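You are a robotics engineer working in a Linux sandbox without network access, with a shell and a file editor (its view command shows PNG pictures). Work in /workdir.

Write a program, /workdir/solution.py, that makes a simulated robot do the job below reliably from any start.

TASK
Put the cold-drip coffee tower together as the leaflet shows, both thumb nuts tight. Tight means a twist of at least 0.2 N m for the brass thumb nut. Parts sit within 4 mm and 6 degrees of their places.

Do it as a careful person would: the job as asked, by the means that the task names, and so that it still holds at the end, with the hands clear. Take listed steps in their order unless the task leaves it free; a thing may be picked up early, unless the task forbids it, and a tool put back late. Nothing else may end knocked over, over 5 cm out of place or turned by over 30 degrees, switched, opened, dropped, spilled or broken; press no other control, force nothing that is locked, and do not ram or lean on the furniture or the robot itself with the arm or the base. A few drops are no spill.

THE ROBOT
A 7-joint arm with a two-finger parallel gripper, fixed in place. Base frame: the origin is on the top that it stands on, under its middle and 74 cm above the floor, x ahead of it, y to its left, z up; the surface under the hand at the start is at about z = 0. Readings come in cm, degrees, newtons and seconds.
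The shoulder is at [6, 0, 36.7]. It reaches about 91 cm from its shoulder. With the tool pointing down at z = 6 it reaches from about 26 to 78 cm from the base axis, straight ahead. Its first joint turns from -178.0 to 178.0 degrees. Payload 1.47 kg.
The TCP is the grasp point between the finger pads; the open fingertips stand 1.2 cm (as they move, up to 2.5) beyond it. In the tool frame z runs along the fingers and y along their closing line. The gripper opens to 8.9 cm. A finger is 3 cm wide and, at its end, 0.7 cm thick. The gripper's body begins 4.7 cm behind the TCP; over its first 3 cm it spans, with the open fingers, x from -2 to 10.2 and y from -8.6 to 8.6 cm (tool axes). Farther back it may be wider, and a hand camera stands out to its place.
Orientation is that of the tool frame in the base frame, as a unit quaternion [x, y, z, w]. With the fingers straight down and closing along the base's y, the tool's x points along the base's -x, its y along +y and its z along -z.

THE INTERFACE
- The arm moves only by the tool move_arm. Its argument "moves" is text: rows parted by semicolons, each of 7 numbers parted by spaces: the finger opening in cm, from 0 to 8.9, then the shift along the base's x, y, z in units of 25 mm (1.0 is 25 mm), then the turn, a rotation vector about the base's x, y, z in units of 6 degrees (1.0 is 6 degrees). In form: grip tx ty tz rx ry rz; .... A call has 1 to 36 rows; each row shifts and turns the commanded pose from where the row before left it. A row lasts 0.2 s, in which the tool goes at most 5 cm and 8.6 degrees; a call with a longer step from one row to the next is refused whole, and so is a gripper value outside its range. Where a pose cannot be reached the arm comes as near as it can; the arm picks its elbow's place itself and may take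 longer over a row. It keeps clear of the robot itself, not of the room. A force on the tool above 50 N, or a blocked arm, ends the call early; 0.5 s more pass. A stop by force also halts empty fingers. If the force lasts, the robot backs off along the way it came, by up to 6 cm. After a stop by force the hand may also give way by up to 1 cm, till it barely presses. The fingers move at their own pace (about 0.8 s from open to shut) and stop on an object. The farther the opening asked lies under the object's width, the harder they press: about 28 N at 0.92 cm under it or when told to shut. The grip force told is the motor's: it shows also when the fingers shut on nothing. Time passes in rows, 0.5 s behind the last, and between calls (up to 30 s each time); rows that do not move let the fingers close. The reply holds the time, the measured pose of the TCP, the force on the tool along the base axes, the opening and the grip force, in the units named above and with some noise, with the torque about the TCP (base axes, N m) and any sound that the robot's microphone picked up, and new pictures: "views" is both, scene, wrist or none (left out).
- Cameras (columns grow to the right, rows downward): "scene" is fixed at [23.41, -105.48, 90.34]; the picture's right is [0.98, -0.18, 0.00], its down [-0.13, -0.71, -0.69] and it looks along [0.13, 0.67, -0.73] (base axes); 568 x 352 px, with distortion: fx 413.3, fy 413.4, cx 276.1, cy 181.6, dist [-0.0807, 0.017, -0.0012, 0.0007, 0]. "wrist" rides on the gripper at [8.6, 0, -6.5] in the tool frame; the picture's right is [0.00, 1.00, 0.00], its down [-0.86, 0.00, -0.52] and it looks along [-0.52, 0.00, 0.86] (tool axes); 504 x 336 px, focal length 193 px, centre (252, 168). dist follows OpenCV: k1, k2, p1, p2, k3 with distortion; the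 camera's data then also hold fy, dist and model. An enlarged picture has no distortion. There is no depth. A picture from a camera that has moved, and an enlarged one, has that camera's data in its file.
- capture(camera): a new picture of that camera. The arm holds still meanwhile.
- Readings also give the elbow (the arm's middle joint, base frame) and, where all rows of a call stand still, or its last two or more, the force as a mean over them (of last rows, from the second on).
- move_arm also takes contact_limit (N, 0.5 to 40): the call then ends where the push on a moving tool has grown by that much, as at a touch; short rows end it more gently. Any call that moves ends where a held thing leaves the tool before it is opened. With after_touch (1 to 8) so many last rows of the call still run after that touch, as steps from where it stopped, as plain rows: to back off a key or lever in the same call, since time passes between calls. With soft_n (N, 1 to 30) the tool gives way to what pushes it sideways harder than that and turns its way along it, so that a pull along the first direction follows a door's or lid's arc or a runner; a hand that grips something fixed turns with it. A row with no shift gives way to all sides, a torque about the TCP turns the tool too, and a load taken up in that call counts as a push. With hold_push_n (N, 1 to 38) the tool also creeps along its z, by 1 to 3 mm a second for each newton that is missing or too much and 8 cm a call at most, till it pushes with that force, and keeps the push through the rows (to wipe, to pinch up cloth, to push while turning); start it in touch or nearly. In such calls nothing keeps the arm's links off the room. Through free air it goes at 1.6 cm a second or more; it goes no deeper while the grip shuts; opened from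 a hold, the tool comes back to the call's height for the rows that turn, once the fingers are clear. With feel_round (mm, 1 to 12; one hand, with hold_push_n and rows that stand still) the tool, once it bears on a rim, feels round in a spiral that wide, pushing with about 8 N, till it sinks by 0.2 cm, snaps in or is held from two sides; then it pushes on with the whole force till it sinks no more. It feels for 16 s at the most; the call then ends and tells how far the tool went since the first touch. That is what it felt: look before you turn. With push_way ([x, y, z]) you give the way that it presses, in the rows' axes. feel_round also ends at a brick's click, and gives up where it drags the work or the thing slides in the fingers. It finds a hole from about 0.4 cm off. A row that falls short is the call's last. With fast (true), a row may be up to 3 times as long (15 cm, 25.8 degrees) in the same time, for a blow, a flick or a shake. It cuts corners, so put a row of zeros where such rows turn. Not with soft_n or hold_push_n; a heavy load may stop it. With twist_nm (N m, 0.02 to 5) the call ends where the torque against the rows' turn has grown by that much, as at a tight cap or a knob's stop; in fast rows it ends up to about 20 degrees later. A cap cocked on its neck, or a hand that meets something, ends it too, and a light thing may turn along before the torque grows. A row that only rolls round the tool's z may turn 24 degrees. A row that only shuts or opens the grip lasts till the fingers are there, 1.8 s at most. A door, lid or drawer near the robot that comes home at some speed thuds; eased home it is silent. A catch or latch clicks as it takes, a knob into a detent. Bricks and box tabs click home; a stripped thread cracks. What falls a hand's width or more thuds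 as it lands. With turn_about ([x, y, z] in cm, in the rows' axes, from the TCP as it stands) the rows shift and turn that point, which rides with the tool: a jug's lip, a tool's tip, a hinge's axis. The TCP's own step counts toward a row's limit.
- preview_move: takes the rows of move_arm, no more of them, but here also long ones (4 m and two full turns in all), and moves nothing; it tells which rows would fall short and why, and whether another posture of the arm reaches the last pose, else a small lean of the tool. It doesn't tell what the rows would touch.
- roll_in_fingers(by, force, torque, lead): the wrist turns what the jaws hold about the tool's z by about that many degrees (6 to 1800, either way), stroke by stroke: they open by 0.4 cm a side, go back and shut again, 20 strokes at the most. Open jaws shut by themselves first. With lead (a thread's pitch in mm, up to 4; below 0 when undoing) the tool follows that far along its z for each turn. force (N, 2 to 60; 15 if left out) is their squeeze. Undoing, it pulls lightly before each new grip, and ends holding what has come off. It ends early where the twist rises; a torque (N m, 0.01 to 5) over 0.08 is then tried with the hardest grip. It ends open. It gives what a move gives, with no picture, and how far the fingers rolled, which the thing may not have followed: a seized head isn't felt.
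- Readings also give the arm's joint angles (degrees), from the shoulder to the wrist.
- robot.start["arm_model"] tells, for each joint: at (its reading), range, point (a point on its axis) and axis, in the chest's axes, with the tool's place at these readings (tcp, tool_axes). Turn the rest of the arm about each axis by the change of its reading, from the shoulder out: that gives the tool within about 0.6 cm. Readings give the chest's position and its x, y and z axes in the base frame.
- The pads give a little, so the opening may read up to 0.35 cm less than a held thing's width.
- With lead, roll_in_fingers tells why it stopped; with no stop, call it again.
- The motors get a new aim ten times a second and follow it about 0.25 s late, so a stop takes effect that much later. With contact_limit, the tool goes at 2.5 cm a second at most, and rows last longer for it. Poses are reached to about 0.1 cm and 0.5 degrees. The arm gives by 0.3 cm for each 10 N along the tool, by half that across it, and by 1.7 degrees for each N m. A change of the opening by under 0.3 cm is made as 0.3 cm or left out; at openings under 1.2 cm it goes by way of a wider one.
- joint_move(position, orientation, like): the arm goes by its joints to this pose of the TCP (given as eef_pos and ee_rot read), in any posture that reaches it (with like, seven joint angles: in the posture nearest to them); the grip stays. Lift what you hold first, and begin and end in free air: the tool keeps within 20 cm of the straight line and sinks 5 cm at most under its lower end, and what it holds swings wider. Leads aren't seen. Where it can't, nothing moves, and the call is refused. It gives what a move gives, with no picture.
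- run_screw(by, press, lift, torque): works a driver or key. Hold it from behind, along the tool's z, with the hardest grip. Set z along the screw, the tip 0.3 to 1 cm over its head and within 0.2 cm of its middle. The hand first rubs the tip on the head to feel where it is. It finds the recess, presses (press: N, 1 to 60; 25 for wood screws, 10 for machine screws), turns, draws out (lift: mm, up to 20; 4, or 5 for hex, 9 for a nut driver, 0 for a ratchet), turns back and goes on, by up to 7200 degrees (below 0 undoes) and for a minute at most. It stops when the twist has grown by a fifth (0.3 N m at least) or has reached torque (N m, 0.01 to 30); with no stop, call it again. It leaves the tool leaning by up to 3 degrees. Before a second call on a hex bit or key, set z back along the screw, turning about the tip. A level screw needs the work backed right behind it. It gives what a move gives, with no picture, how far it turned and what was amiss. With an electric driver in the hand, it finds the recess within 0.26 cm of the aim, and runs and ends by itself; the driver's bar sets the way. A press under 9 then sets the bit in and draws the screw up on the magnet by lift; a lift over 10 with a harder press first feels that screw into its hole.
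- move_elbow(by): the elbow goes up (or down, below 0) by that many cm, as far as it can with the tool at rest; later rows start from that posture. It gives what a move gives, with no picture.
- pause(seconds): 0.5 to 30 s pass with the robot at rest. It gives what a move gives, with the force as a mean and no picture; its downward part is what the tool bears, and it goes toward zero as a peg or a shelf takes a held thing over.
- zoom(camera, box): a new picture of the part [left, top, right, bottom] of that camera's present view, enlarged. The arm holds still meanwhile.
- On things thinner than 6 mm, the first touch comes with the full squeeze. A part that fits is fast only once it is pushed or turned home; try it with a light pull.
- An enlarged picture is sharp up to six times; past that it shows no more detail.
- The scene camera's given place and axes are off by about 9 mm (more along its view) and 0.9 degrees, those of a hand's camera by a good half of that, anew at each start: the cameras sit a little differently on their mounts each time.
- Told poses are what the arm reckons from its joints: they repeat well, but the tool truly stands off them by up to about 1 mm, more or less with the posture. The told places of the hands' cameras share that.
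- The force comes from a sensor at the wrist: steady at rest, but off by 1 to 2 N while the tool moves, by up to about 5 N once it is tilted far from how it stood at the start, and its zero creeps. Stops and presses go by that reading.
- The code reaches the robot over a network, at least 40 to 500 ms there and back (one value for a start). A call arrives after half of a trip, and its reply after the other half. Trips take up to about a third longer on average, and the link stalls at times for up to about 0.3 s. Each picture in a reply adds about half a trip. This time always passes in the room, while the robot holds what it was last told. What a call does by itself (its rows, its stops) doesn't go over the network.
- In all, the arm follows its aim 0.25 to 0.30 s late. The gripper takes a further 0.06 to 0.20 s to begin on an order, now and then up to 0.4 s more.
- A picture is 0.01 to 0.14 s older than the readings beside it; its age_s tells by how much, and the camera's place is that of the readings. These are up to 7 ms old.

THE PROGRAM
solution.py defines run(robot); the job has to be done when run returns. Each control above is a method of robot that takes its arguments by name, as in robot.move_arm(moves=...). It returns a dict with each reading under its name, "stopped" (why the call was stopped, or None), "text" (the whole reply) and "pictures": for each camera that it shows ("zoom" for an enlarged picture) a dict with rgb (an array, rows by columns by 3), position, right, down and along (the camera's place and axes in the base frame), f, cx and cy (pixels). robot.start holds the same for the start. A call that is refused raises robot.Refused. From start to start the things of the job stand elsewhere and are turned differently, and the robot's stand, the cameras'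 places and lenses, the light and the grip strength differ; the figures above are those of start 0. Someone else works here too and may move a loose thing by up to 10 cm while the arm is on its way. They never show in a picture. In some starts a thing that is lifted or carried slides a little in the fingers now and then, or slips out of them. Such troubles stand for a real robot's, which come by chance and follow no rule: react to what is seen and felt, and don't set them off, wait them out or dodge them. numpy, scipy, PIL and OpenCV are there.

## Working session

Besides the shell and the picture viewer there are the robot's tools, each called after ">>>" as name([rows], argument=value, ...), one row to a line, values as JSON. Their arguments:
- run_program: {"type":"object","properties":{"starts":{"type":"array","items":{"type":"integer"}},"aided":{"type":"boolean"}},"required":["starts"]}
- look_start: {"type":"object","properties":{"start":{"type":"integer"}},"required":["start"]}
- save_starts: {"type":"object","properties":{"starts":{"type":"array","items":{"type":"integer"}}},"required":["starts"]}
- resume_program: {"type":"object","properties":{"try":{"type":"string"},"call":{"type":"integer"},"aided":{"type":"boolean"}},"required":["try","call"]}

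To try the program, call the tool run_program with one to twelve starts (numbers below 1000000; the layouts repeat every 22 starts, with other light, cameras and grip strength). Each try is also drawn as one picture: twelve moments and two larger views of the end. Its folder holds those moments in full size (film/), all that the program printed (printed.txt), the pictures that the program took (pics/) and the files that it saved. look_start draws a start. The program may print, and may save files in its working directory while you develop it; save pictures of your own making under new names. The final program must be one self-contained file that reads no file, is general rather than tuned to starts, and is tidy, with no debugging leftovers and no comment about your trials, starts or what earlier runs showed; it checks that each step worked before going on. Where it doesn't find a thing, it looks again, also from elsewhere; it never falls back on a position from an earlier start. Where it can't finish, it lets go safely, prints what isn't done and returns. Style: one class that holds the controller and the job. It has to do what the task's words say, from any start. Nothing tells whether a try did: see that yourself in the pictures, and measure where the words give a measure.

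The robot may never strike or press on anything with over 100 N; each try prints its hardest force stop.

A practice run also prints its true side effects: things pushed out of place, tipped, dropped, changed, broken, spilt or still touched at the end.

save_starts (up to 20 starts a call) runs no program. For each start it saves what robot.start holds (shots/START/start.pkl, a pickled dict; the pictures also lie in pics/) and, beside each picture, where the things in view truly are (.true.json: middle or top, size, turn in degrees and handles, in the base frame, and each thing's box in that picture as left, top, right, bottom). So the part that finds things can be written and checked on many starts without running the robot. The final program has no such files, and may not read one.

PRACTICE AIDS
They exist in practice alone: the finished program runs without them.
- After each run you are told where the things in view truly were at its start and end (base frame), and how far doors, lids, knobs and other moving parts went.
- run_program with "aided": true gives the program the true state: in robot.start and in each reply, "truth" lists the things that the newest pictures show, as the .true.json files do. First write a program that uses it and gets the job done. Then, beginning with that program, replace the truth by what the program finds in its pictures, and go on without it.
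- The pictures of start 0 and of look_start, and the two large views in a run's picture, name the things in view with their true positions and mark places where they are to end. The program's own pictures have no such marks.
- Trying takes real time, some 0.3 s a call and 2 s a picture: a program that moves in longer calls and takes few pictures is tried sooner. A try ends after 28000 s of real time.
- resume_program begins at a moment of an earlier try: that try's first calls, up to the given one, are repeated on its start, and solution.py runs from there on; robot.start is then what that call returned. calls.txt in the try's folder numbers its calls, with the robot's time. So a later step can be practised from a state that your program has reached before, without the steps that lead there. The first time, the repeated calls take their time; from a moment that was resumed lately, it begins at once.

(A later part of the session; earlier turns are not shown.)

```bash
cd /workdir && cat src/geo.py src/hand.py src/job.py src/c_head.py
```

```text
import itertools
from types import SimpleNamespace as Record

import cv2
import numpy as np
from scipy import ndimage
from scipy.spatial import ConvexHull, cKDTree
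from scipy.spatial.transform import Rotation

# Lengths are in cm and angles in degrees. A pose is a 4 x 4 matrix.
EX, EY, EZ = np.eye(3)


def shape(solids, rims=(), walls=(), frames=(), glass=()):
    """A part in its own frame: origin under its middle, z up, x along it.

    solids and glass: (x, z0, z1, half length or radius, half width or 0 for a cylinder)
    rims: circles (x, z, radius); walls: sides of cylinders or cones (x, z0, z1, radius[, top radius]);
    frames: level rectangles (z, half length, half width)
    """
    return Record(opaque=list(solids), solids=list(solids) + list(glass), rims=list(rims), walls=list(walls),
                  frames=list(frames), height=max(s[2] for s in list(solids) + list(glass)))


def shelf(end_hole):
    return shape([(0, 0, 1.4, 8.7, 2.8)], [(0, 1.39, 1.85)] + [(x, 1.39, end_hole) for x in POSTS],
                 frames=[(1.38, 8.7, 2.79), (0, 8.7, 2.79)])


def vessel(radius, top):
    return shape([(0, 0, 2.6, 1.7, 0)], [(0, top, radius), (0, top, radius - 0.22), (0, 2.75, radius), (0, 2.96, 1.19)],
                 [(0, 2.8, top, radius)], glass=[(0, 2.6, top + 0.13, radius, 0)])


POSTS = (-6.8, 6.8)
POST_STEPS = ((2.3, 11.4, 0.95), (11.4, 21.4, 0.63), (21.4, 24.2, 0.39))
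SHAPES = {
    "stand": shape([(0, 0, 0.4, 9.8, 6.1), (0, 0.4, 2.3, 9.5, 5.8)]
                   + [(x, *step, 0) for x in POSTS for step in POST_STEPS],
                   [(0, 2.77, 3.47), (0, 2.71, 3.19)]
                   + [(x, z, r) for x in POSTS for z, r in ((11.38, 0.95), (21.38, 0.61), (24.17, 0.3))],
                   [(x, *step) for x in POSTS for step in POST_STEPS]),
    "beaker": shape([], [(0, 6.66, 2.9), (0, 6.66, 2.68), (0, 0.24, 2.9), (0, 0.6, 2.66)], [(0, 0.3, 6.6, 2.9)],
                    glass=[(0, 0, 6.8, 2.9, 0)]),
    "dark shelf": shelf(0.72),
    "cup": vessel(2.5, 7.28),
    "filter": shape([(0, 0, 0.26, 2.05, 0), (0, 0.26, 4.6, 0.25, 0), (0, 4.6, 6.0, 0.7, 0)],
                    [(0, 0.26, 2.04), (0, 5.85, 0.69), (0, 4.64, 0.7)], [(0, 0.3, 4.6, 0.25), (0, 4.7, 5.8, 0.7)]),
    "pale shelf": shelf(0.46),
    "nut": shape([(0, 0, 0.45, 0.9, 0), (0, 0.45, 1.6, 1.35, 0)], [(0, 1.6, 0.43), (0, 1.48, 1.32), (0, 0.53, 1.34)]),
    "tank": vessel(2.9, 9.06),
    "lid": shape([(0, 0, 0.7, 2.55, 0), (0, 0.7, 1.9, 2.9, 0)],
                 [(0, 1.78, 2.9), (0, 0.68, 2.9), (0, 1.88, 0.54), (0, 1.72, 0.4)], [(0, 0.7, 1.8, 2.9)]),
    "valve": shape([(0, 0.8, 7.1, 0.23, 0), (0, 7.1, 8.7, 1.1, 0), (0, 0, 0.8, 0.06, 0)],
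                   [(0, 0.02, 0.06), (0, 7.14, 1.08), (0, 8.64, 1.08)],
                   [(0, 0, 0.8, 0.06, 0.23), (0, 0.8, 7.1, 0.23), (0, 7.1, 8.7, 1.09)]),
    "holder": shape([(0, 0, 4.0, 2.6, 2.6)], [(0, 3.97, 0.38)], frames=[(3.96, 2.6, 2.6), (0, 2.6, 2.6)]),
}


def turn(axis, degrees):
    """The pose that turns about an axis through the origin; degrees may be an array."""
    return pose(np.zeros(3), Rotation.from_rotvec(np.multiply.outer(np.radians(degrees), axis)).as_matrix())


def pose(position, rotation=np.eye(3)):
    position = np.asarray(position, float)
    result = np.zeros(np.broadcast_shapes(position.shape[:-1], rotation.shape[:-2]) + (4, 4))
    result[..., :3, :3], result[..., :3, 3], result[..., 3, 3] = rotation, position, 1
    return result


def raised(frame, by):
    return pose(np.multiply.outer(by, EZ)) @ frame


def inverse(frame):
    return np.linalg.inv(frame)


def carry(frame, points):
    """Points (..., n, 3) taken from a frame's own axes into those that it is given in."""
    return np.asarray(points) @ np.swapaxes(frame[..., :3, :3], -1, -2) + frame[..., None, :3, 3]


def nudge(frame, twist):
    """A pose shifted by twist[:3] and turned about its own origin by the rotation vector twist[3:]."""
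    spin = Rotation.from_rotvec(np.radians(twist[..., 3:])).as_matrix()
    return pose(frame[..., :3, 3] + twist[..., :3], spin @ frame[..., :3, :3])


def twist_between(first, second):
    spin = Rotation.from_matrix(second[:3, :3] @ first[:3, :3].T).as_rotvec()
    return np.r_[second[:3, 3] - first[:3, 3], np.degrees(spin)]


def unit(vectors):
    return vectors / (np.linalg.norm(vectors, axis=-1, keepdims=True) + 1e-12)


def circle(count):
    angle = np.linspace(0, 2 * np.pi, count, endpoint=False)
    return np.c_[np.cos(angle), np.sin(angle), 0 * angle]


def wrap(degrees):
    return (degrees + 180) % 360 - 180


def depth_in(solid, points):
    """Signed distance from a solid of points given in its part's frame."""
    x, z0, z1, hx, hy = solid
    up = np.abs(points[..., 2] - (z0 + z1) / 2) - (z1 - z0) / 2
    if hy:
        sides = [np.abs(points[..., 0] - x) - hx, np.abs(points[..., 1]) - hy, up]
    else:
        sides = [np.hypot(points[..., 0] - x, points[..., 1]) - hx, up]
    return np.sqrt(sum(np.maximum(s, 0) ** 2 for s in sides)) + np.minimum(np.maximum.reduce(sides), 0)


def hidden_by(solid, points, eye, grow):
    """Whether the solid lies between each point and the eye, all given in its part's frame."""
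    x, z0, z1, hx, hy = solid
    start, way = points - [x, 0, (z0 + z1) / 2], eye - points + 1e-9
    half = np.array([hx, hy or hx, (z1 - z0) / 2]) + grow
    near, far = np.sort([(-half - start) / way, (half - start) / way], axis=0)
    enter, leave = np.maximum(near.max(axis=1), 0), np.minimum(far.min(axis=1), 1)
    if not hy:
        a, b = (way[:, :2] ** 2).sum(axis=1), (start * way)[:, :2].sum(axis=1)
        root = np.sqrt(np.maximum(b * b - a * ((start[:, :2] ** 2).sum(axis=1) - half[0] ** 2), 0))
        enter, leave = np.maximum(enter, (-b - root) / a), np.minimum(leave, (-b + root) / a)
    return leave > enter


def outline(model, eye, spacing):
    """Points along a part's edges as seen from the eye, and the edges' directions there."""
    points, ways = [], []

    def line(a, b):
        count = max(int(np.linalg.norm(np.subtract(b, a)) / spacing), 3)
        points.append(np.linspace(a, b, count + 2)[1:-1])
        ways.append(np.tile(unit(np.subtract(b, a)), (count, 1)))

    for x, z, radius in model.rims:
        ring = circle(max(int(2 * np.pi * radius / spacing), 16))
        points.append([x, 0, z] + radius * ring)
        ways.append(np.cross(EZ, ring))
    for x, z0, z1, *radii in model.walls:
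        off = np.hypot(eye[0] - x, eye[1])
        if off > 2 * radii[0]:
            for side in (-1, 1):
                angle = np.arctan2(eye[1], eye[0] - x) + side * np.arccos(radii[0] / off)
                out = np.array([np.cos(angle), np.sin(angle), 0])
                line([x, 0, z0] + radii[0] * out, [x, 0, z1] + radii[-1] * out)
    for z, hx, hy in model.frames:
        corners = [(hx, hy, z), (-hx, hy, z), (-hx, -hy, z), (hx, -hy, z)]
        for a, b in zip(corners, corners[1:] + corners[:1]):
            line(a, b)
    return np.concatenate(points), np.concatenate(ways)


def skin(solids, spacing):
    """Points on the tops and sides of solids."""
    points = []
    for x, z0, z1, hx, hy in solids:
        if hy:
            xs, ys = np.meshgrid(*(np.linspace(-h, h, int(2 * h / spacing) + 2) for h in (hx, hy)))
            top = np.c_[xs.ravel(), ys.ravel()]
            rim = top[(np.abs(top) == [hx, hy]).any(axis=1)]
        else:
            rings = [r * circle(int(6.3 * r / spacing) + 3)[:, :2] for r in np.arange(hx, 0, -spacing)]
            top, rim = np.concatenate(rings), rings[0]
        points.append(np.c_[top, np.full(len(top), z1)] + x * EX)
        points += [np.c_[rim, np.full(len(rim), z)] + x * EX for z in np.arange(z0, z1 - 0.2, 1.5 * spacing)]
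    return np.concatenate(points)


def sample(image, pixels):
    """The image read between its pixels; zero outside of it."""
    flat = (pixels.reshape(-1, pixels.shape[-2], 2) - 0.5).astype(np.float32)
    values = [cv2.remap(image, flat[i:i + 30000], None, cv2.INTER_LINEAR) for i in range(0, len(flat), 30000)]
    return np.concatenate(values).reshape(pixels.shape[:-1] + image.shape[2:])


def edge_field(image, blur, faint=1.5):
    """Edge directions as (cos, sin) of the doubled angle; the length nears 1 on any clear edge."""
    smooth = cv2.GaussianBlur(image, (0, 0), blur)
    gx, gy = (cv2.Sobel(smooth, -1, dx, 1 - dx, scale=blur / 8) for dx in (1, 0))
    energy = (gx * gx + gy * gy).mean(axis=2)
    level = energy + 0.5 * cv2.GaussianBlur(energy, (0, 0), 2 * blur) + faint ** 2
    return 1.3 * np.dstack([(gx * gx - gy * gy).mean(axis=2), 2 * (gx * gy).mean(axis=2)]) / level[..., None]


def edge_peaks(image, pixels, normals, reach, length):
    """Across each edge point: the offsets at which the image has an edge of that length, and how clear each is."""
    offsets = np.arange(-reach - 3, reach + 3.1, 0.5)
    across = pixels[:, None] + offsets[:, None] * normals[:, None]
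    along = (normals[:, ::-1] * [1, -1])[:, None]
    profile = np.mean([sample(image, across + step * along) for step in np.linspace(-0.5, 0.5, 5) * length], axis=0)
    slope = 2 * np.sqrt((ndimage.gaussian_filter1d(profile, 1.6, axis=1, order=1) ** 2).mean(axis=2)) + 1e-6
    before, here, after = slope[:, 5:-7], slope[:, 6:-6], slope[:, 7:-5]
    peak = (here > before) & (here >= after)
    exact = offsets[6:-6] + peak * 0.25 * (before - after) / np.minimum(before - 2 * here + after, -1e-6)
    rival = ndimage.maximum_filter1d(slope, 13, axis=1)[:, 6:-6]
    return exact, peak * here ** 2 / (here ** 2 + 2.5 ** 2) * here / rival


def highest(image, count):
    """Rows and columns of an image's highest peaks."""
    peaks = np.argwhere(image == ndimage.maximum_filter(image, 9))
    return peaks[np.argsort(-image[tuple(peaks.T)])[:count]]


def kind_of(name):
    return name.rstrip(" 12")


def shape_of(name):
    return SHAPES[kind_of(name)]


def grid(*spans):
    """All sums of multiples of the vectors in spans, each given as (vector, reach, step)."""
    ranges = [np.outer(np.arange(-round(reach / step), round(reach / step) + 1) * step, vector)
              for vector, reach, step in spans]
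    return np.array([sum(parts) for parts in itertools.product(*ranges)])


SHOULDER = np.array([6, 0, 36.7])
DOWN = turn(EX, 180)
ACROSS = turn(EZ, 90)
LENS = pose([8.64, 0, -6.43]) @ turn(EY, -31.15) @ ACROSS
WIDE_F, WIDE_SIZE = 192.8, np.array([504, 336])
OPEN, HOVER = 8.9, 7.0
CELL, MAP_SIZE = 0.4, 320
LEVEL = np.eye(6)[[0, 1, 5]]
HAND_SOLIDS = [(0, -8, -4.7, 2.1, 5.0), (0, -15, -8, 3.4, 5.0), (0, -18, -15, 5.2, 0), (0, -28, -18, 4.2, 0),
               (-4.35, -11.8, -8.2, 1.15, 1.6), (9.05, -9.6, -6.4, 1.65, 1.25),
               (4.3, -14, -10.6, 0.8, 0.5), (5.8, -13, -9.5, 0.7, 0.5), (7.2, -12, -8.5, 0.7, 0.5)]


def fingertip(opening):
    """How far the fingertips stand beyond the TCP at an opening."""
    return np.sqrt(5.5 ** 2 - (opening / 2 - 0.9) ** 2) - 3.0


def finger_solids(opening):
    """The fingers and their links, in the tool frame turned so that x runs along the closing line."""
    tip, half = fingertip(opening), opening / 2
    link, knuckle = (5.05 + 0.02 * opening - 0.0155 * opening ** 2) / 2, 4.2 + 0.26 * opening
    return [(side * (half + out), back, front, hx, hy) for side in (-1, 1)
            for out, back, front, hx, hy in ((0.35, tip - 3.9, tip, 0.35, 1.6), (1.0, tip - 3.9, tip - 0.9, 0.35, 0.85),
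                                             (1.4, tip - 7.5, tip - 3.7, 1.5, 1.4),
                                             (link, -knuckle - 4, 1.3 - knuckle, link, 1.4))]


def dot(first, second):
    return (first * second).sum(axis=-1, keepdims=True)


def swing(vectors, axes, degrees):
    """Vectors turned about axes that stand square to them."""
    return vectors * np.cos(np.radians(degrees)) + np.cross(axes, vectors) * np.sin(np.radians(degrees))


def angle_about(axes, first, second):
    return np.degrees(np.arctan2(dot(np.cross(first, second), axes), dot(first, second)))[..., 0]


def elbow_for(flange, along, pivot):
    """The arm whose sixth axis is pivot, with the elbow as little swivelled from straight up as that allows."""
    wrist = flange + 7.6 * np.cross(pivot, along)
    span = np.linalg.norm(wrist - SHOULDER, axis=-1, keepdims=True)
    out, level = (wrist - SHOULDER) / span, unit(np.cross(EZ, wrist - SHOULDER))
    dip = np.degrees(np.arccos(np.clip((35.12 ** 2 + span ** 2 - 29.77 ** 2) / (2 * 35.12 * span), -1, 1)))
    under, beside = dot(np.cross(level, out), pivot), dot(level, pivot)
    sine = dot(out, pivot) / np.tan(np.radians(dip + 12.75)) / np.hypot(under, beside)
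    swivel = np.degrees(np.arctan2(under, beside) + np.arcsin(np.clip(sine, -1, 1)))
    side = swing(level, out, -swivel)
    lower = swing(out, side, dip)
    return Record(wrist=wrist, elbow=wrist - 35.12 * lower, forearm=swing(lower, side, 12.75), side=side,
                  spare=64.89 - span[..., 0], swivel=np.abs(swivel) + 300 * np.maximum(np.abs(sine) - 1, 0))


def posture(tools):
    """The likely arm for tool poses: joint angles, links as (end, end, radius), swivel and reach to spare."""
    along = tools[..., :3, 2]
    flange = tools[..., :3, 3] - 24.68 * along
    plain = unit(np.cross(np.cross(along, np.cross(EZ, flange - SHOULDER)), along))
    rolls = np.linspace(-90, 90, 37).reshape(-1, *[1] * along.ndim)
    trial = elbow_for(flange, along, swing(plain, along, rolls))
    cost = trial.swivel ** 2 + (0.6 * rolls) ** 2 + (60 * np.maximum(0.3 - trial.spare[..., None], 0)) ** 2
    weights = np.exp((cost.min(axis=0) - cost) / 60)
    pivot = swing(plain, along, (weights * rolls).sum(axis=0) / weights.sum(axis=0))
    arm = elbow_for(flange, along, pivot)
    wrist, elbow, forearm, side = arm.wrist, arm.elbow, arm.forearm, arm.side
    upper = swing(unit(elbow - SHOULDER), side, -10.16)
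    arm.joints = np.stack([angle_about(EZ, EY, side), angle_about(side, EZ, upper), 0 * arm.spare,
                           angle_about(side, upper, -forearm) + 180, angle_about(forearm, side, pivot),
                           angle_about(pivot, forearm, along), angle_about(along, -pivot, tools[..., :3, 1])], axis=-1)
    arm.links = [(wrist + 2 * pivot, wrist - 5.5 * pivot, 4.3), (wrist - 5.5 * pivot, wrist - 12 * forearm, 4.3),
                 (wrist - 12 * forearm, wrist - 26 * forearm, 4.3), (wrist - 14 * forearm, elbow - 6.5 * side, 4.6),
                 (elbow + 2.8 * side, elbow - 6.5 * side, 4.7), (elbow, SHOULDER + 0 * elbow, 5.5), (wrist, flange, 4.0)]
    return arm


def to_polar(tool):
    """A tool pose as radius, bearing, height, lean (two angles) and spin about the arm's first axis."""
    x, y, z = tool[:3, 3] - SHOULDER * [1, 1, 0]
    bearing = np.degrees(np.arctan2(y, x))
    local = turn(EZ, -bearing) @ tool @ DOWN
    lean = unit(np.cross(EZ, local[:3, 2])) * np.degrees(np.arccos(np.clip(local[2, 2], -1, 1)))
    upright = turn(lean, -1) @ local
    return np.array([np.hypot(x, y), bearing, z, *lean[:2], angle_about(EZ, EX, upright[:3, 0])])


def from_polar(polar):
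    radius, bearing, z, lean_x, lean_y, spin = np.moveaxis(np.asarray(polar, float), -1, 0)
    offset = pose(np.stack([radius, 0 * z, z], axis=-1))
    lean = turn(np.stack([lean_x, lean_y, 0 * z], axis=-1), 1)
    return pose(SHOULDER * [1, 1, 0]) @ turn(EZ, bearing) @ offset @ lean @ turn(EZ, spin) @ DOWN


def sweep(stations):
    """Tool poses at short steps along straight lines between stations in polar terms."""
    steps = [stations[0]]
    for first, second in zip(stations, stations[1:]):
        radius, bearing, z, lean_x, lean_y, spin = np.subtract(second, first)
        length = np.linalg.norm([radius, np.radians(bearing) * max(first[0], second[0]), z])
        count = int(max(length / 3.5, (abs(bearing + spin) + np.hypot(lean_x, lean_y)) / 8)) + 1
        steps += list(np.linspace(first, second, count + 1)[1:])
    return from_polar(steps)
TINT_AXES = np.array([[0, 1, 0], [1, -1, 0], [0, -1, 1]]).T


def kind(tint, period=0, width=0, low=0, band=(0, 0), offsets=(0,), entry=0, drop=0):
    """How a part looks and is handled.

    tint: its colour against the table; period: the turn after which it looks the same, 0 if round;
    width: between the pads; low: the pads' lowest point; band: the heights by which they hold it;
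    offsets: where along it they may do so; entry: how far over its seat it first meets the tower;
    drop: how far over its seat it is let go, where the hand has no room farther down
    """
    return Record(tint=np.array(tint), period=period, width=width, low=low, band=band, offsets=offsets,
                  entry=entry, drop=drop)


ALONG_SHELF = (0, -1.3, 1.3, -2.65, 2.65, -4.5, 4.5, -6.5, 6.5)
KINDS = {
    "stand": kind((-0.3, 0.2, -0.1), 180),
    "beaker": kind((0.2, -0.14, 0.06), 0, 5.8, 3.8, (3.8, 6.8), entry=0.4),
    "dark shelf": kind((-0.37, 0.23, -0.13), 180, 5.6, 0.25, (0, 1.4), ALONG_SHELF, 12.8, 1.0),
    "cup": kind((-0.37, 0.35, -0.55), 0, 5.0, 4.4, (4.4, 7.4), entry=2.6),
    "filter": kind((0.37, -0.05, 0.04), 0, 1.4, 4.75, (4.5, 6.0), entry=4.5),
    "pale shelf": kind((0.47, 0.13, -0.12), 180, 5.6, 0.25, (0, 1.4), ALONG_SHELF, 2.8),
    "nut": kind((0.15, 0.17, -0.62), 0, 2.7, 0.35, (0.45, 1.6), entry=1.4, drop=0.8),
    "tank": kind((-0.3, -0.4, 0.38), 0, 5.8, 6.0, (6.0, 9.2), entry=2.6),
    "lid": kind((-0.33, 0.22, -0.11), 0, 5.8, 0.8, (0.7, 1.9), entry=0.7),
    "valve": kind((-0.3, 0.15, -0.47), 0, 2.2, 0.2, (0.9, 1.3), entry=7.1, drop=2.2),
    "holder": kind((0.55, 0.12, -0.11), 90),
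}
LEAD = 1.25  # of the studs' thread, in mm
VALVE_LYING = pose(0.15 * EZ) @ turn(EY, 83)
# The leaflet's order: each part, what it goes onto, and its seat there.
STEPS = {
    "beaker": ("stand", (0, 0, 2.4)),
    "dark shelf": ("stand", (0, 0, 11.4)),
    "cup": ("dark shelf", (0, 0, -1.2)),
    "filter": ("cup", (0, 0, 3.0)),
    "pale shelf": ("stand", (0, 0, 21.4)),
    "nut 1": ("stand", (POSTS[0], 0, 22.8)),
    "nut 2": ("stand", (POSTS[1], 0, 22.8)),
    "tank": ("pale shelf", (0, 0, -1.2)),
    "lid": ("tank", (0, 0, 8.5)),
    "valve": ("lid", (0, 0, -5.2)),
}
# Where the hand looks from, round by round: radius, bearing from the work toward its open side, lean outward, spin.
SURVEY_ROUNDS = (
    [(38, 72, 10, 0), (45, 58, 10, 0), (38, 44, 10, 0), (45, 30, 10, 0), (38, 16, 10, 0), (45, 3, 10, 0), (38, -11, 10, 0),
     (64, -12, 31, 0), (71, -4, 31, 0), (64, 4, 31, 0), (71, 12, 31, 0), (64, 22, 31, 0)],
    [(45, 95, 0, 0), (36, 80, 0, 0), (50, 60, 0, 60), (55, 35, 0, 60), (36, 20, 0, -60), (44, -18, 15, 0),
     (60, -5, 0, 90), (76, 5, 40, 0), (62, 15, 0, -90)],
)
OWN_BODY = np.concatenate([skin([(0, 7, 10, 13.6, 17.3)], 1.3) + 4.2 * EY,
                           skin([(0, 0, 7, 11, 0), (6, 10, 28, 6.3, 0), (6, 28, 44, 10, 0)], 2.5),
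                           skin([(-10.5, 10, 70, 2.5, 0)], 2.5) + 17 * EY])


def turns_of(name):
    """The turns about a part's own axis that leave it as it is."""
    return turn(EZ, np.arange(0, 360, KINDS[kind_of(name)].period or 12))


def grips_for(name):
    """Ways to hold a part, the plainest first: what each costs, and the tool's pose in the part's frame."""
    part, ways = KINDS[kind_of(name)], []
    pad = grid((EX, 1.6, 0.1), (EZ, 1.9, 0.1)) + (fingertip(part.width) - 1.9) * EZ
    for pitch, offset in itertools.product(range(-60, 31, 10), part.offsets):
        frame = turn(EY, pitch) @ DOWN
        points = carry(frame, pad)
        points[:, 2] += (rise := part.low - points[:, 2].min())
        touching = points[(points[:, 2] >= part.band[0]) & (points[:, 2] <= part.band[1])]
        grip = pose([offset - touching[:, 0].mean(), 0, rise]) @ frame
        if name == "valve":
            ways += [(((pitch + 40) / 25) ** 2, inverse(VALVE_LYING) @ pose(8 * EX) @ turn(EZ, 180) @ grip),
                     (3 + abs(pitch) / 20, inverse(VALVE_LYING) @ pose(8 * EX) @ grip)]
        else:
            ways.append((abs(pitch) / 20 + (pitch > 0) + offset ** 2 / 15, grip))
    return sorted(ways, key=lambda way: way[0])


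class Trouble(Exception):
    """A step did not go as it should."""


class TowerBuilder:
    """Puts the cold-drip tower together, seeing with the hand camera and feeling with the wrist."""

    def __init__(self, robot):
        self.robot, self.reading = robot, robot.start
        self.aim, self.grip = self.tool, OPEN  # what the arm and the fingers were last told
        self.lens = LENS  # the camera's pose in the tool frame
        self.parts = {}  # the pose of each part that is not in the hand
        self.held = self.in_hand = None  # the name of the part in the hand, and its pose in the tool frame
        self.clutter = np.zeros((0, 3))  # points on things that are no part of the job
        self.yard = None  # the edges of the area in which the parts lay
        self.corner = None  # where the map of the table begins
        self.lost = None  # where a part that is missing was last
        self.failed = []  # grasps that did not work
        self.done = []
```

```bash
cd /workdir && cat src/c_motion.py src/c_vision.py src/c_plan.py
```

```text
    # ---- moving

    def call(self, control, **arguments):
        """Work a control of the robot, and notice if the part in the hand has gone."""
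        self.reading = getattr(self.robot, control)(**arguments)
        lag = twist_between(self.aim, self.tool)
        if self.reading["stopped"] or np.abs(lag / [1, 1, 1, 4, 4, 4]).max() > 0.3:
            self.aim = self.tool
        elif control == "move_arm":
            self.aim = nudge(self.aim, 0.3 * lag)
        if self.held and self.reading["gripper_width"] < KINDS[kind_of(self.held)].width - 0.7:
            name, self.held, self.lost = self.held, None, self.tool @ self.in_hand
            raise Trouble(f"the {name} slipped out of the fingers")
        return self.reading

    @property
    def tool(self):
        return pose(self.reading["eef_pos"], Rotation.from_quat(self.reading["ee_rot"]).as_matrix())

    @property
    def load(self):
        return self.held and (self.held, self.in_hand)

    def here(self):
        """The tool's pose in polar terms, with the spin counted as the last joint stands."""
        polar, last_joint = to_polar(self.tool), self.reading["joint angles"][6]
        polar[5] = wrap(polar[5] + last_joint) - last_joint
        return polar

    def rows(self, tools):
        twists = [twist_between(a, b) / [2.5, 2.5, 2.5, 6, 6, 6] for a, b in zip([self.aim, *tools], tools)]
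        return "; ".join(" ".join(f"{value:.4f}" for value in (self.grip, *twist)) for twist in twists)

    def follow(self, tools, **options):
        """Lead the tool through poses. False if something stopped it."""
        for batch in np.array_split(tools, -(-len(tools) // 36)):
            moves, self.aim = self.rows(batch), batch[-1]
            if self.call("move_arm", moves=moves, **options)["stopped"]:
                return False
        return True

    def in_reach(self, tools):
        picked = np.unique(np.linspace(0, len(tools) - 1, 36).round().astype(int))
        return "would fall short" not in self.robot.preview_move(moves=self.rows(tools[picked]))

    def line(self, goal, step):
        twist = twist_between(self.aim, goal)
        count = int(max(np.linalg.norm(twist[:3]) / step, np.linalg.norm(twist[3:]) / 5)) + 1
        return nudge(self.aim, np.outer(np.arange(1, count + 1) / count, twist))

    def slide(self, goal, step=2.0, **options):
        return self.follow(self.line(goal, step), **options)

    def shift(self, by, step=2.0, **options):
        return self.slide(pose(by) @ self.aim, step, **options)

        self.grip = float(np.clip(opening, 0, OPEN))
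        self.follow([self.aim])

    def rest(self):
        self.call("pause", seconds=0.5)

    def obstacles(self, without=None):
        return np.concatenate([carry(at, skin(shape_of(name).solids, 0.7)) for name, at in self.parts.items()
                               if name != without] + [self.clutter])

    def clearance(self, tools, opening, cloud, load=None):
        """At each tool pose: how near hand, load (name, pose in the hand) and arm come to things, and to the table."""
        bodies = [(HAND_SOLIDS, np.eye(4)), (finger_solids(opening), ACROSS)]
        if load:
            bodies.append((shape_of(load[0]).solids, load[1]))
        local = carry(inverse(tools).astype(np.float32), np.concatenate([cloud, OWN_BODY]).astype(np.float32))
        which, index = np.nonzero((np.abs(local[..., 0]) < 19) & (np.abs(local[..., 1]) < 13)
                                  & (np.abs(local[..., 2] + 8) < 23))
        gap, height = np.full(len(tools), 9.0), np.full(len(tools), 9.0)
        for solids, frame in bodies:
            inner, up = carry(inverse(frame), local[which, index]), (tools @ frame)[:, 2]
            np.minimum.at(gap, which, np.minimum.reduce([depth_in(solid, inner) for solid in solids]))
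            for x, z0, z1, hx, hy in solids:
                flank = np.abs(up[:, :2]) @ [hx, hy] if hy else hx * np.hypot(up[:, 0], up[:, 1])
                height = np.minimum(height, up[:, 3] + x * up[:, 0] + np.minimum(z0 * up[:, 2], z1 * up[:, 2]) - flank)
        tall = cloud[cloud[:, 2] > 6]
        for first, second, radius in posture(tools).links:
            axis, offsets = (second - first)[:, None], tall - first[:, None]
            offsets -= axis * np.clip(dot(offsets, axis) / dot(axis, axis), 0, 1)
            gap = np.minimum(gap, np.sqrt(dot(offsets, offsets).min(axis=(1, 2), initial=400)) - radius)
        return gap, height

    def routes(self, start, goal):
        """Ways between two poses in polar terms: plain ones first, then ones with chance detours."""
        lifts = np.arange(max(start[2], goal[2]), 54, 4)
        plain = [[start, goal]]
        for z, (near, far), out in itertools.product(lifts, ((0, 99), (30, 66), (38, 54)), (0, 5)):
            ends = [np.r_[np.clip(end[0], near, far), end[1], z, end[3:]] for end in (start, goal)]
            if not out or start[0] < 30:
                plain.append([start] + [start + [out, 0, 0.5, 0, 0, 0]] * (out > 0) + ends + [goal])
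        yield plain
        chance = np.random.default_rng(0)
        for _ in range(4):
            detours = chance.normal(size=(40, 2, 6)) * [5, 8, 4, 8, 8, 15]
            yield [[start, start + a + [0, 0, 6, 0, 0, 0], *plain[chance.integers(len(plain))][-3:][:-1],
                    goal + b + [0, 0, 6, 0, 0, 0], goal] for a, b in detours]

    def way_to(self, goal):
        """The shortest way to a pose that keeps well clear of everything, or None."""
        cloud, opening = self.obstacles(), self.reading["gripper_width"]
        for routes in self.routes(self.here(), to_polar(goal)):
            rated = []
            for tools in sorted(map(sweep, routes), key=len):
                if rated and len(tools) > min(cost for cost, _ in rated):
                    break
                if posture(tools[1:]).spare.min() > 0.15:
                    gap = np.minimum(*self.clearance(tools, opening, cloud, self.load))
                    if gap[1:].min() > min(0.8, gap[0], gap[-1]) - 0.1:
                        ease = np.minimum(np.arange(len(gap)), np.arange(len(gap))[::-1])
                        wanted = np.minimum(3.5, min(gap[0], gap[-1]) + ease)
                        rated.append((len(tools) + 3 * (np.maximum(wanted - gap, 0) ** 2).sum(), tools[1:]))
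            for _, tools in sorted(rated, key=lambda pair: pair[0])[:3]:
                if self.in_reach(tools):
                    return tools
        return None

    def go(self, way):
        if not self.follow(way):
            raise Trouble("the arm was stopped on its way")

    def travel(self, goal):
        """Go to a pose through free air."""
        if (way := self.way_to(goal)) is None:
            raise Trouble("there is no free way for the arm")
        self.go(way)
        if abs(self.reading["joint angles"][2]) > 20:
            self.call("move_elbow", by=10)

    # ---- measuring parts in the hand camera's pictures

    def as_view(self, picture):
        axes = Rotation.from_matrix(np.c_[picture["right"], picture["down"], picture["along"]]).as_matrix()
        return Record(image=picture["rgb"].astype(np.float32), tool=pose(picture["position"], axes) @ inverse(LENS),
                      f=picture["f"], centre=np.array([picture["cx"], picture["cy"]]), fields={},
                      opening=self.reading["gripper_width"], held=self.load)

    def eye(self, view):
        return (view.tool @ self.lens)[:3, 3]

    def project(self, view, points):
        local = carry(inverse(view.tool @ self.lens), points)
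        return view.centre + view.f * local[..., :2] / np.maximum(local[..., 2:], 0.5)

    def pixels_per_cm(self, view, point):
        return view.f / max(carry(inverse(view.tool @ self.lens), [point])[0, 2], 1.0)

    def shown(self, view, points, name=None, place=None):
        """Which of the points, on the named part at that place, lie in the picture with nothing before them."""
        blockers = [(finger_solids(view.opening), view.tool @ ACROSS, 0.12), (HAND_SOLIDS[:1], view.tool, 0.12)]
        if name:
            blockers.append((shape_of(name).opaque, place, -0.04))
        if view.held and view.held[0] != name:
            blockers.append((shape_of(view.held[0]).solids, view.tool @ view.held[1], 0.4))
        blockers += [(shape_of(other).opaque, at, -0.04) for other, at in self.parts.items()
                     if other != name and np.linalg.norm((at[:3, 3] - points[0])[:2]) < 25]
        pixels, lifted = self.project(view, points), points + 0.2 * unit(self.eye(view) - points)
        free = ((pixels > 3) & (pixels < np.array(view.image.shape[1::-1]) - 3)).all(axis=1)
        for solids, frame, grow in blockers:
            local = carry(inverse(frame), np.vstack([lifted[free], self.eye(view)]))
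            hidden = np.zeros(len(local) - 1, bool)
            for solid in solids:
                hidden |= hidden_by(solid, local[:-1], local[-1], grow)
            free[free] = ~hidden
        return free

    def edges(self, name, place, view, spacing):
        """A part's edge points that a view shows: in the room, in the picture, and their normals there."""
        points, ways = outline(shape_of(name), carry(inverse(place), [self.eye(view)])[0], spacing)
        points, ways = carry(place, points), ways @ place[:3, :3].T
        keep = self.shown(view, points, name, place)
        points, ways = points[keep], ways[keep]
        pixels = self.project(view, points)
        tangent = unit(self.project(view, points + 0.01 * ways) - pixels)
        return points, pixels, tangent[:, ::-1] * [1, -1]

    def search(self, name, places, shifts, views, step):
        """Of all places, each moved by every shift: the one whose edges match the views best."""
        best = (-np.inf, places[0])
        for place in places:
            total, count = np.zeros(len(shifts)), 10
            for view in views:
                points, _, normals = self.edges(name, place, view, 0.6)
                if len(points):
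                    blur = max(0.8, round(1.2 * step * self.pixels_per_cm(view, places[0][:3, 3])) / 2)
                    if blur not in view.fields:
                        view.fields[blur] = edge_field(view.image, blur)
                    field = sample(view.fields[blur], self.project(view, points + shifts[:, None]))
                    doubled = np.c_[normals[:, 0] ** 2 - normals[:, 1] ** 2, 2 * normals.prod(axis=1)]
                    total, count = total + np.einsum("snk,nk->s", field, doubled), count + len(points)
            if total.max() / count > best[0]:
                best = (total.max() / count, pose(shifts[total.argmax()]) @ place)
        return best[1]

    def refine(self, name, start, views, freedom, with_lens=False, slack=(0.12, 0.06, 0.03), hold=0.0):
        """Slide a part along the twists in freedom till its edges lie on those in the views.

        Gives the place and the share of its edges that were found. With with_lens, the camera's seat
        on the hand is fitted along with it. hold: so many edge points' worth of pull back to the start.
        """
        place, gone = start, np.zeros(len(freedom) + 6 * with_lens)
        arms = skin(shape_of(name).solids, 1.5) @ start[:3, :3].T
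        moves = freedom[:, None, :3] + np.radians(np.cross(freedom[:, None, 3:], arms))
        levers = np.r_[np.linalg.norm(moves, axis=2).mean(axis=1), np.zeros(6 * with_lens)]
        for width in slack:
            terms = []
            for view in views:
                points, pixels, normals = self.edges(name, place, view, 0.2)
                if len(points) < 8:
                    continue
                scale = view.f / carry(inverse(view.tool @ self.lens), points)[:, 2]
                spread = np.maximum(width * scale, 0.6)
                offsets, clear = edge_peaks(view.image, pixels, normals, np.ceil(2.5 * spread.max()),
                                            max(3, 0.22 * np.median(scale)))
                pull = np.stack([((self.project(view, points + 0.01 * axis) - pixels) * normals).sum(axis=1) / 0.01
                                 for axis in np.eye(3)], axis=1)
                slopes = np.c_[pull, np.radians(np.cross(points - place[:3, 3], pull))] @ freedom.T
                if with_lens:
                    axes = view.tool[:3, :3]
                    slopes = np.c_[slopes, -pull @ axes, -np.radians(np.cross(points - self.eye(view), pull)) @ axes]
                terms.append((slopes / spread[:, None], offsets / spread[:, None], clear))
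            if not terms:
                return place, 0.0
            change, stiffness = 0 * gone, hold * (levers / width) ** 2
            for _ in range(8):
                normal, push, found = np.diag(0.05 + stiffness), -stiffness * gone, []
                for slopes, offsets, clear in terms:
                    votes = clear * np.exp(-0.5 * (offsets - (slopes @ change)[:, None]) ** 2)
                    mass = votes.sum(axis=1)
                    weight = mass / (mass + 0.15)
                    normal = normal + slopes.T @ (slopes * weight[:, None])
                    push = push + slopes.T @ (weight * (votes * offsets).sum(axis=1) / (mass + 1e-9))
                    found.append(votes.max(axis=1))
                change = np.linalg.solve(normal, push)
            place, gone = nudge(place, change[:len(freedom)] @ freedom), gone + change
            if with_lens:
                self.lens = nudge(self.lens, change[len(freedom):])
        found = np.concatenate(found)
        return place, float(np.minimum(2 * found, 1).sum() / (len(found) + 5))

    # ---- choosing grasps

    def strain(self, name, tools, opening, rises):
        """What speaks against working at each tool pose, to be come to from straight above; inf where it can't be."""
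        cloud, cost = self.obstacles(without=name), np.zeros(len(tools))
        for rise in rises:
            arm = posture(raised(tools, rise))
            joints = np.abs(arm.joints)
            cost[(arm.spare < 0.25) | (joints[:, 6] > 160) | (arm.joints[:, 5] < -85)] = np.inf
            cost += (np.maximum(1.5 - arm.spare, 0) + (joints[:, 6] / 180) ** 2 + (joints[:, 4] / 90) ** 2
                     + (arm.swivel[:, 0] / 30) ** 2) / len(rises)
        open_to = np.isfinite(cost)
        if open_to.any():
            tools = tools[open_to]
            gap = np.min([self.clearance(raised(tools, rise), opening, cloud)[0] for rise in rises], axis=0)
            height = self.clearance(tools, KINDS[kind_of(name)].width, cloud[:0])[1]
            bulk = carry(tools, [[10, 0, -8], [0, 7, -6], [0, -7, -6], [0, 0, -15], [0, 0, -25]])
            outside = (bulk[..., :2] @ self.yard[:, :2].T + self.yard[:, 2]).max(axis=2)
            astray = np.maximum(outside - 0.3 * bulk[..., 2], 0).max(axis=1)
            cost[open_to] += np.where((gap > 0.2) & (height > 0.1), 1.5 * np.maximum(2 - gap, 0) ** 2 + astray / 5, np.inf)
        return cost

    def choose_grasp(self, name, targets, rises):
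        """The best way to take a part to one of targets: its place as turned for the grip, the grip, the target."""
        part, best = KINDS[kind_of(name)], Record(cost=np.inf)
        places = self.parts[name] @ turns_of(name)
        for cost, grip in grips_for(name):
            if cost >= best.cost:
                break
            taking = self.strain(name, places @ grip, min(part.width + 2, OPEN), (0, HOVER / 2, HOVER))
            for other, tool in self.failed:
                taking += 4 * (other == name) * (np.abs(places @ grip - tool)[:, :3] * [4, 4, 4, 0.5] < 1).all(axis=(1, 2))
            if cost + taking.min() < best.cost:
                setting = self.strain(name, targets @ grip, part.width + 1.2, rises)
                if (total := cost + taking.min() + setting.min()) < best.cost:
                    best = Record(cost=total, place=places[taking.argmin()], grip=grip, target=targets[setting.argmin()])
        return best

    def free_places(self, name):
        """Places on the table, between the parts and well within reach, where a part may be put down."""
        stand = self.parts["stand"][:3, 3]
        spots = stand + grid((EX, 40, 1.5), (EY, 40, 1.5))
        radius = np.linalg.norm((spots - SHOULDER)[:, :2], axis=1)
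        spots = spots[(radius > 30) & (radius < 66) & ((spots[:, :2] @ self.yard[:, :2].T + self.yard[:, 2]).max(axis=1) < 0)]
        rest = VALVE_LYING if name == "valve" else np.eye(4)
        body = carry(rest, skin(shape_of(name).solids, 1.5)) * [1, 1, 0]
        centre = (body.max(axis=0) + body.min(axis=0)) / 2
        places = (pose(spots)[:, None] @ turn(EZ, np.arange(0, 360, 15)) @ pose(-centre)).reshape(-1, 4, 4)
        feet = carry(places, body - 0)[..., :2]
        cloud = np.concatenate([self.obstacles(without=name), OWN_BODY])
        room = cKDTree(cloud[:, :2]).query(feet, distance_upper_bound=7)[0].min(axis=1).clip(0, 7)
        room -= np.maximum((feet @ self.yard[:, :2].T + self.yard[:, 2]).max(axis=(1, 2)) - 1, 0) * 2
        room -= np.linalg.norm(places[:, :3, 3] - self.parts[name][:3, 3], axis=1) / 30
        return places[np.argsort(-room)[:150:2]] @ rest
```

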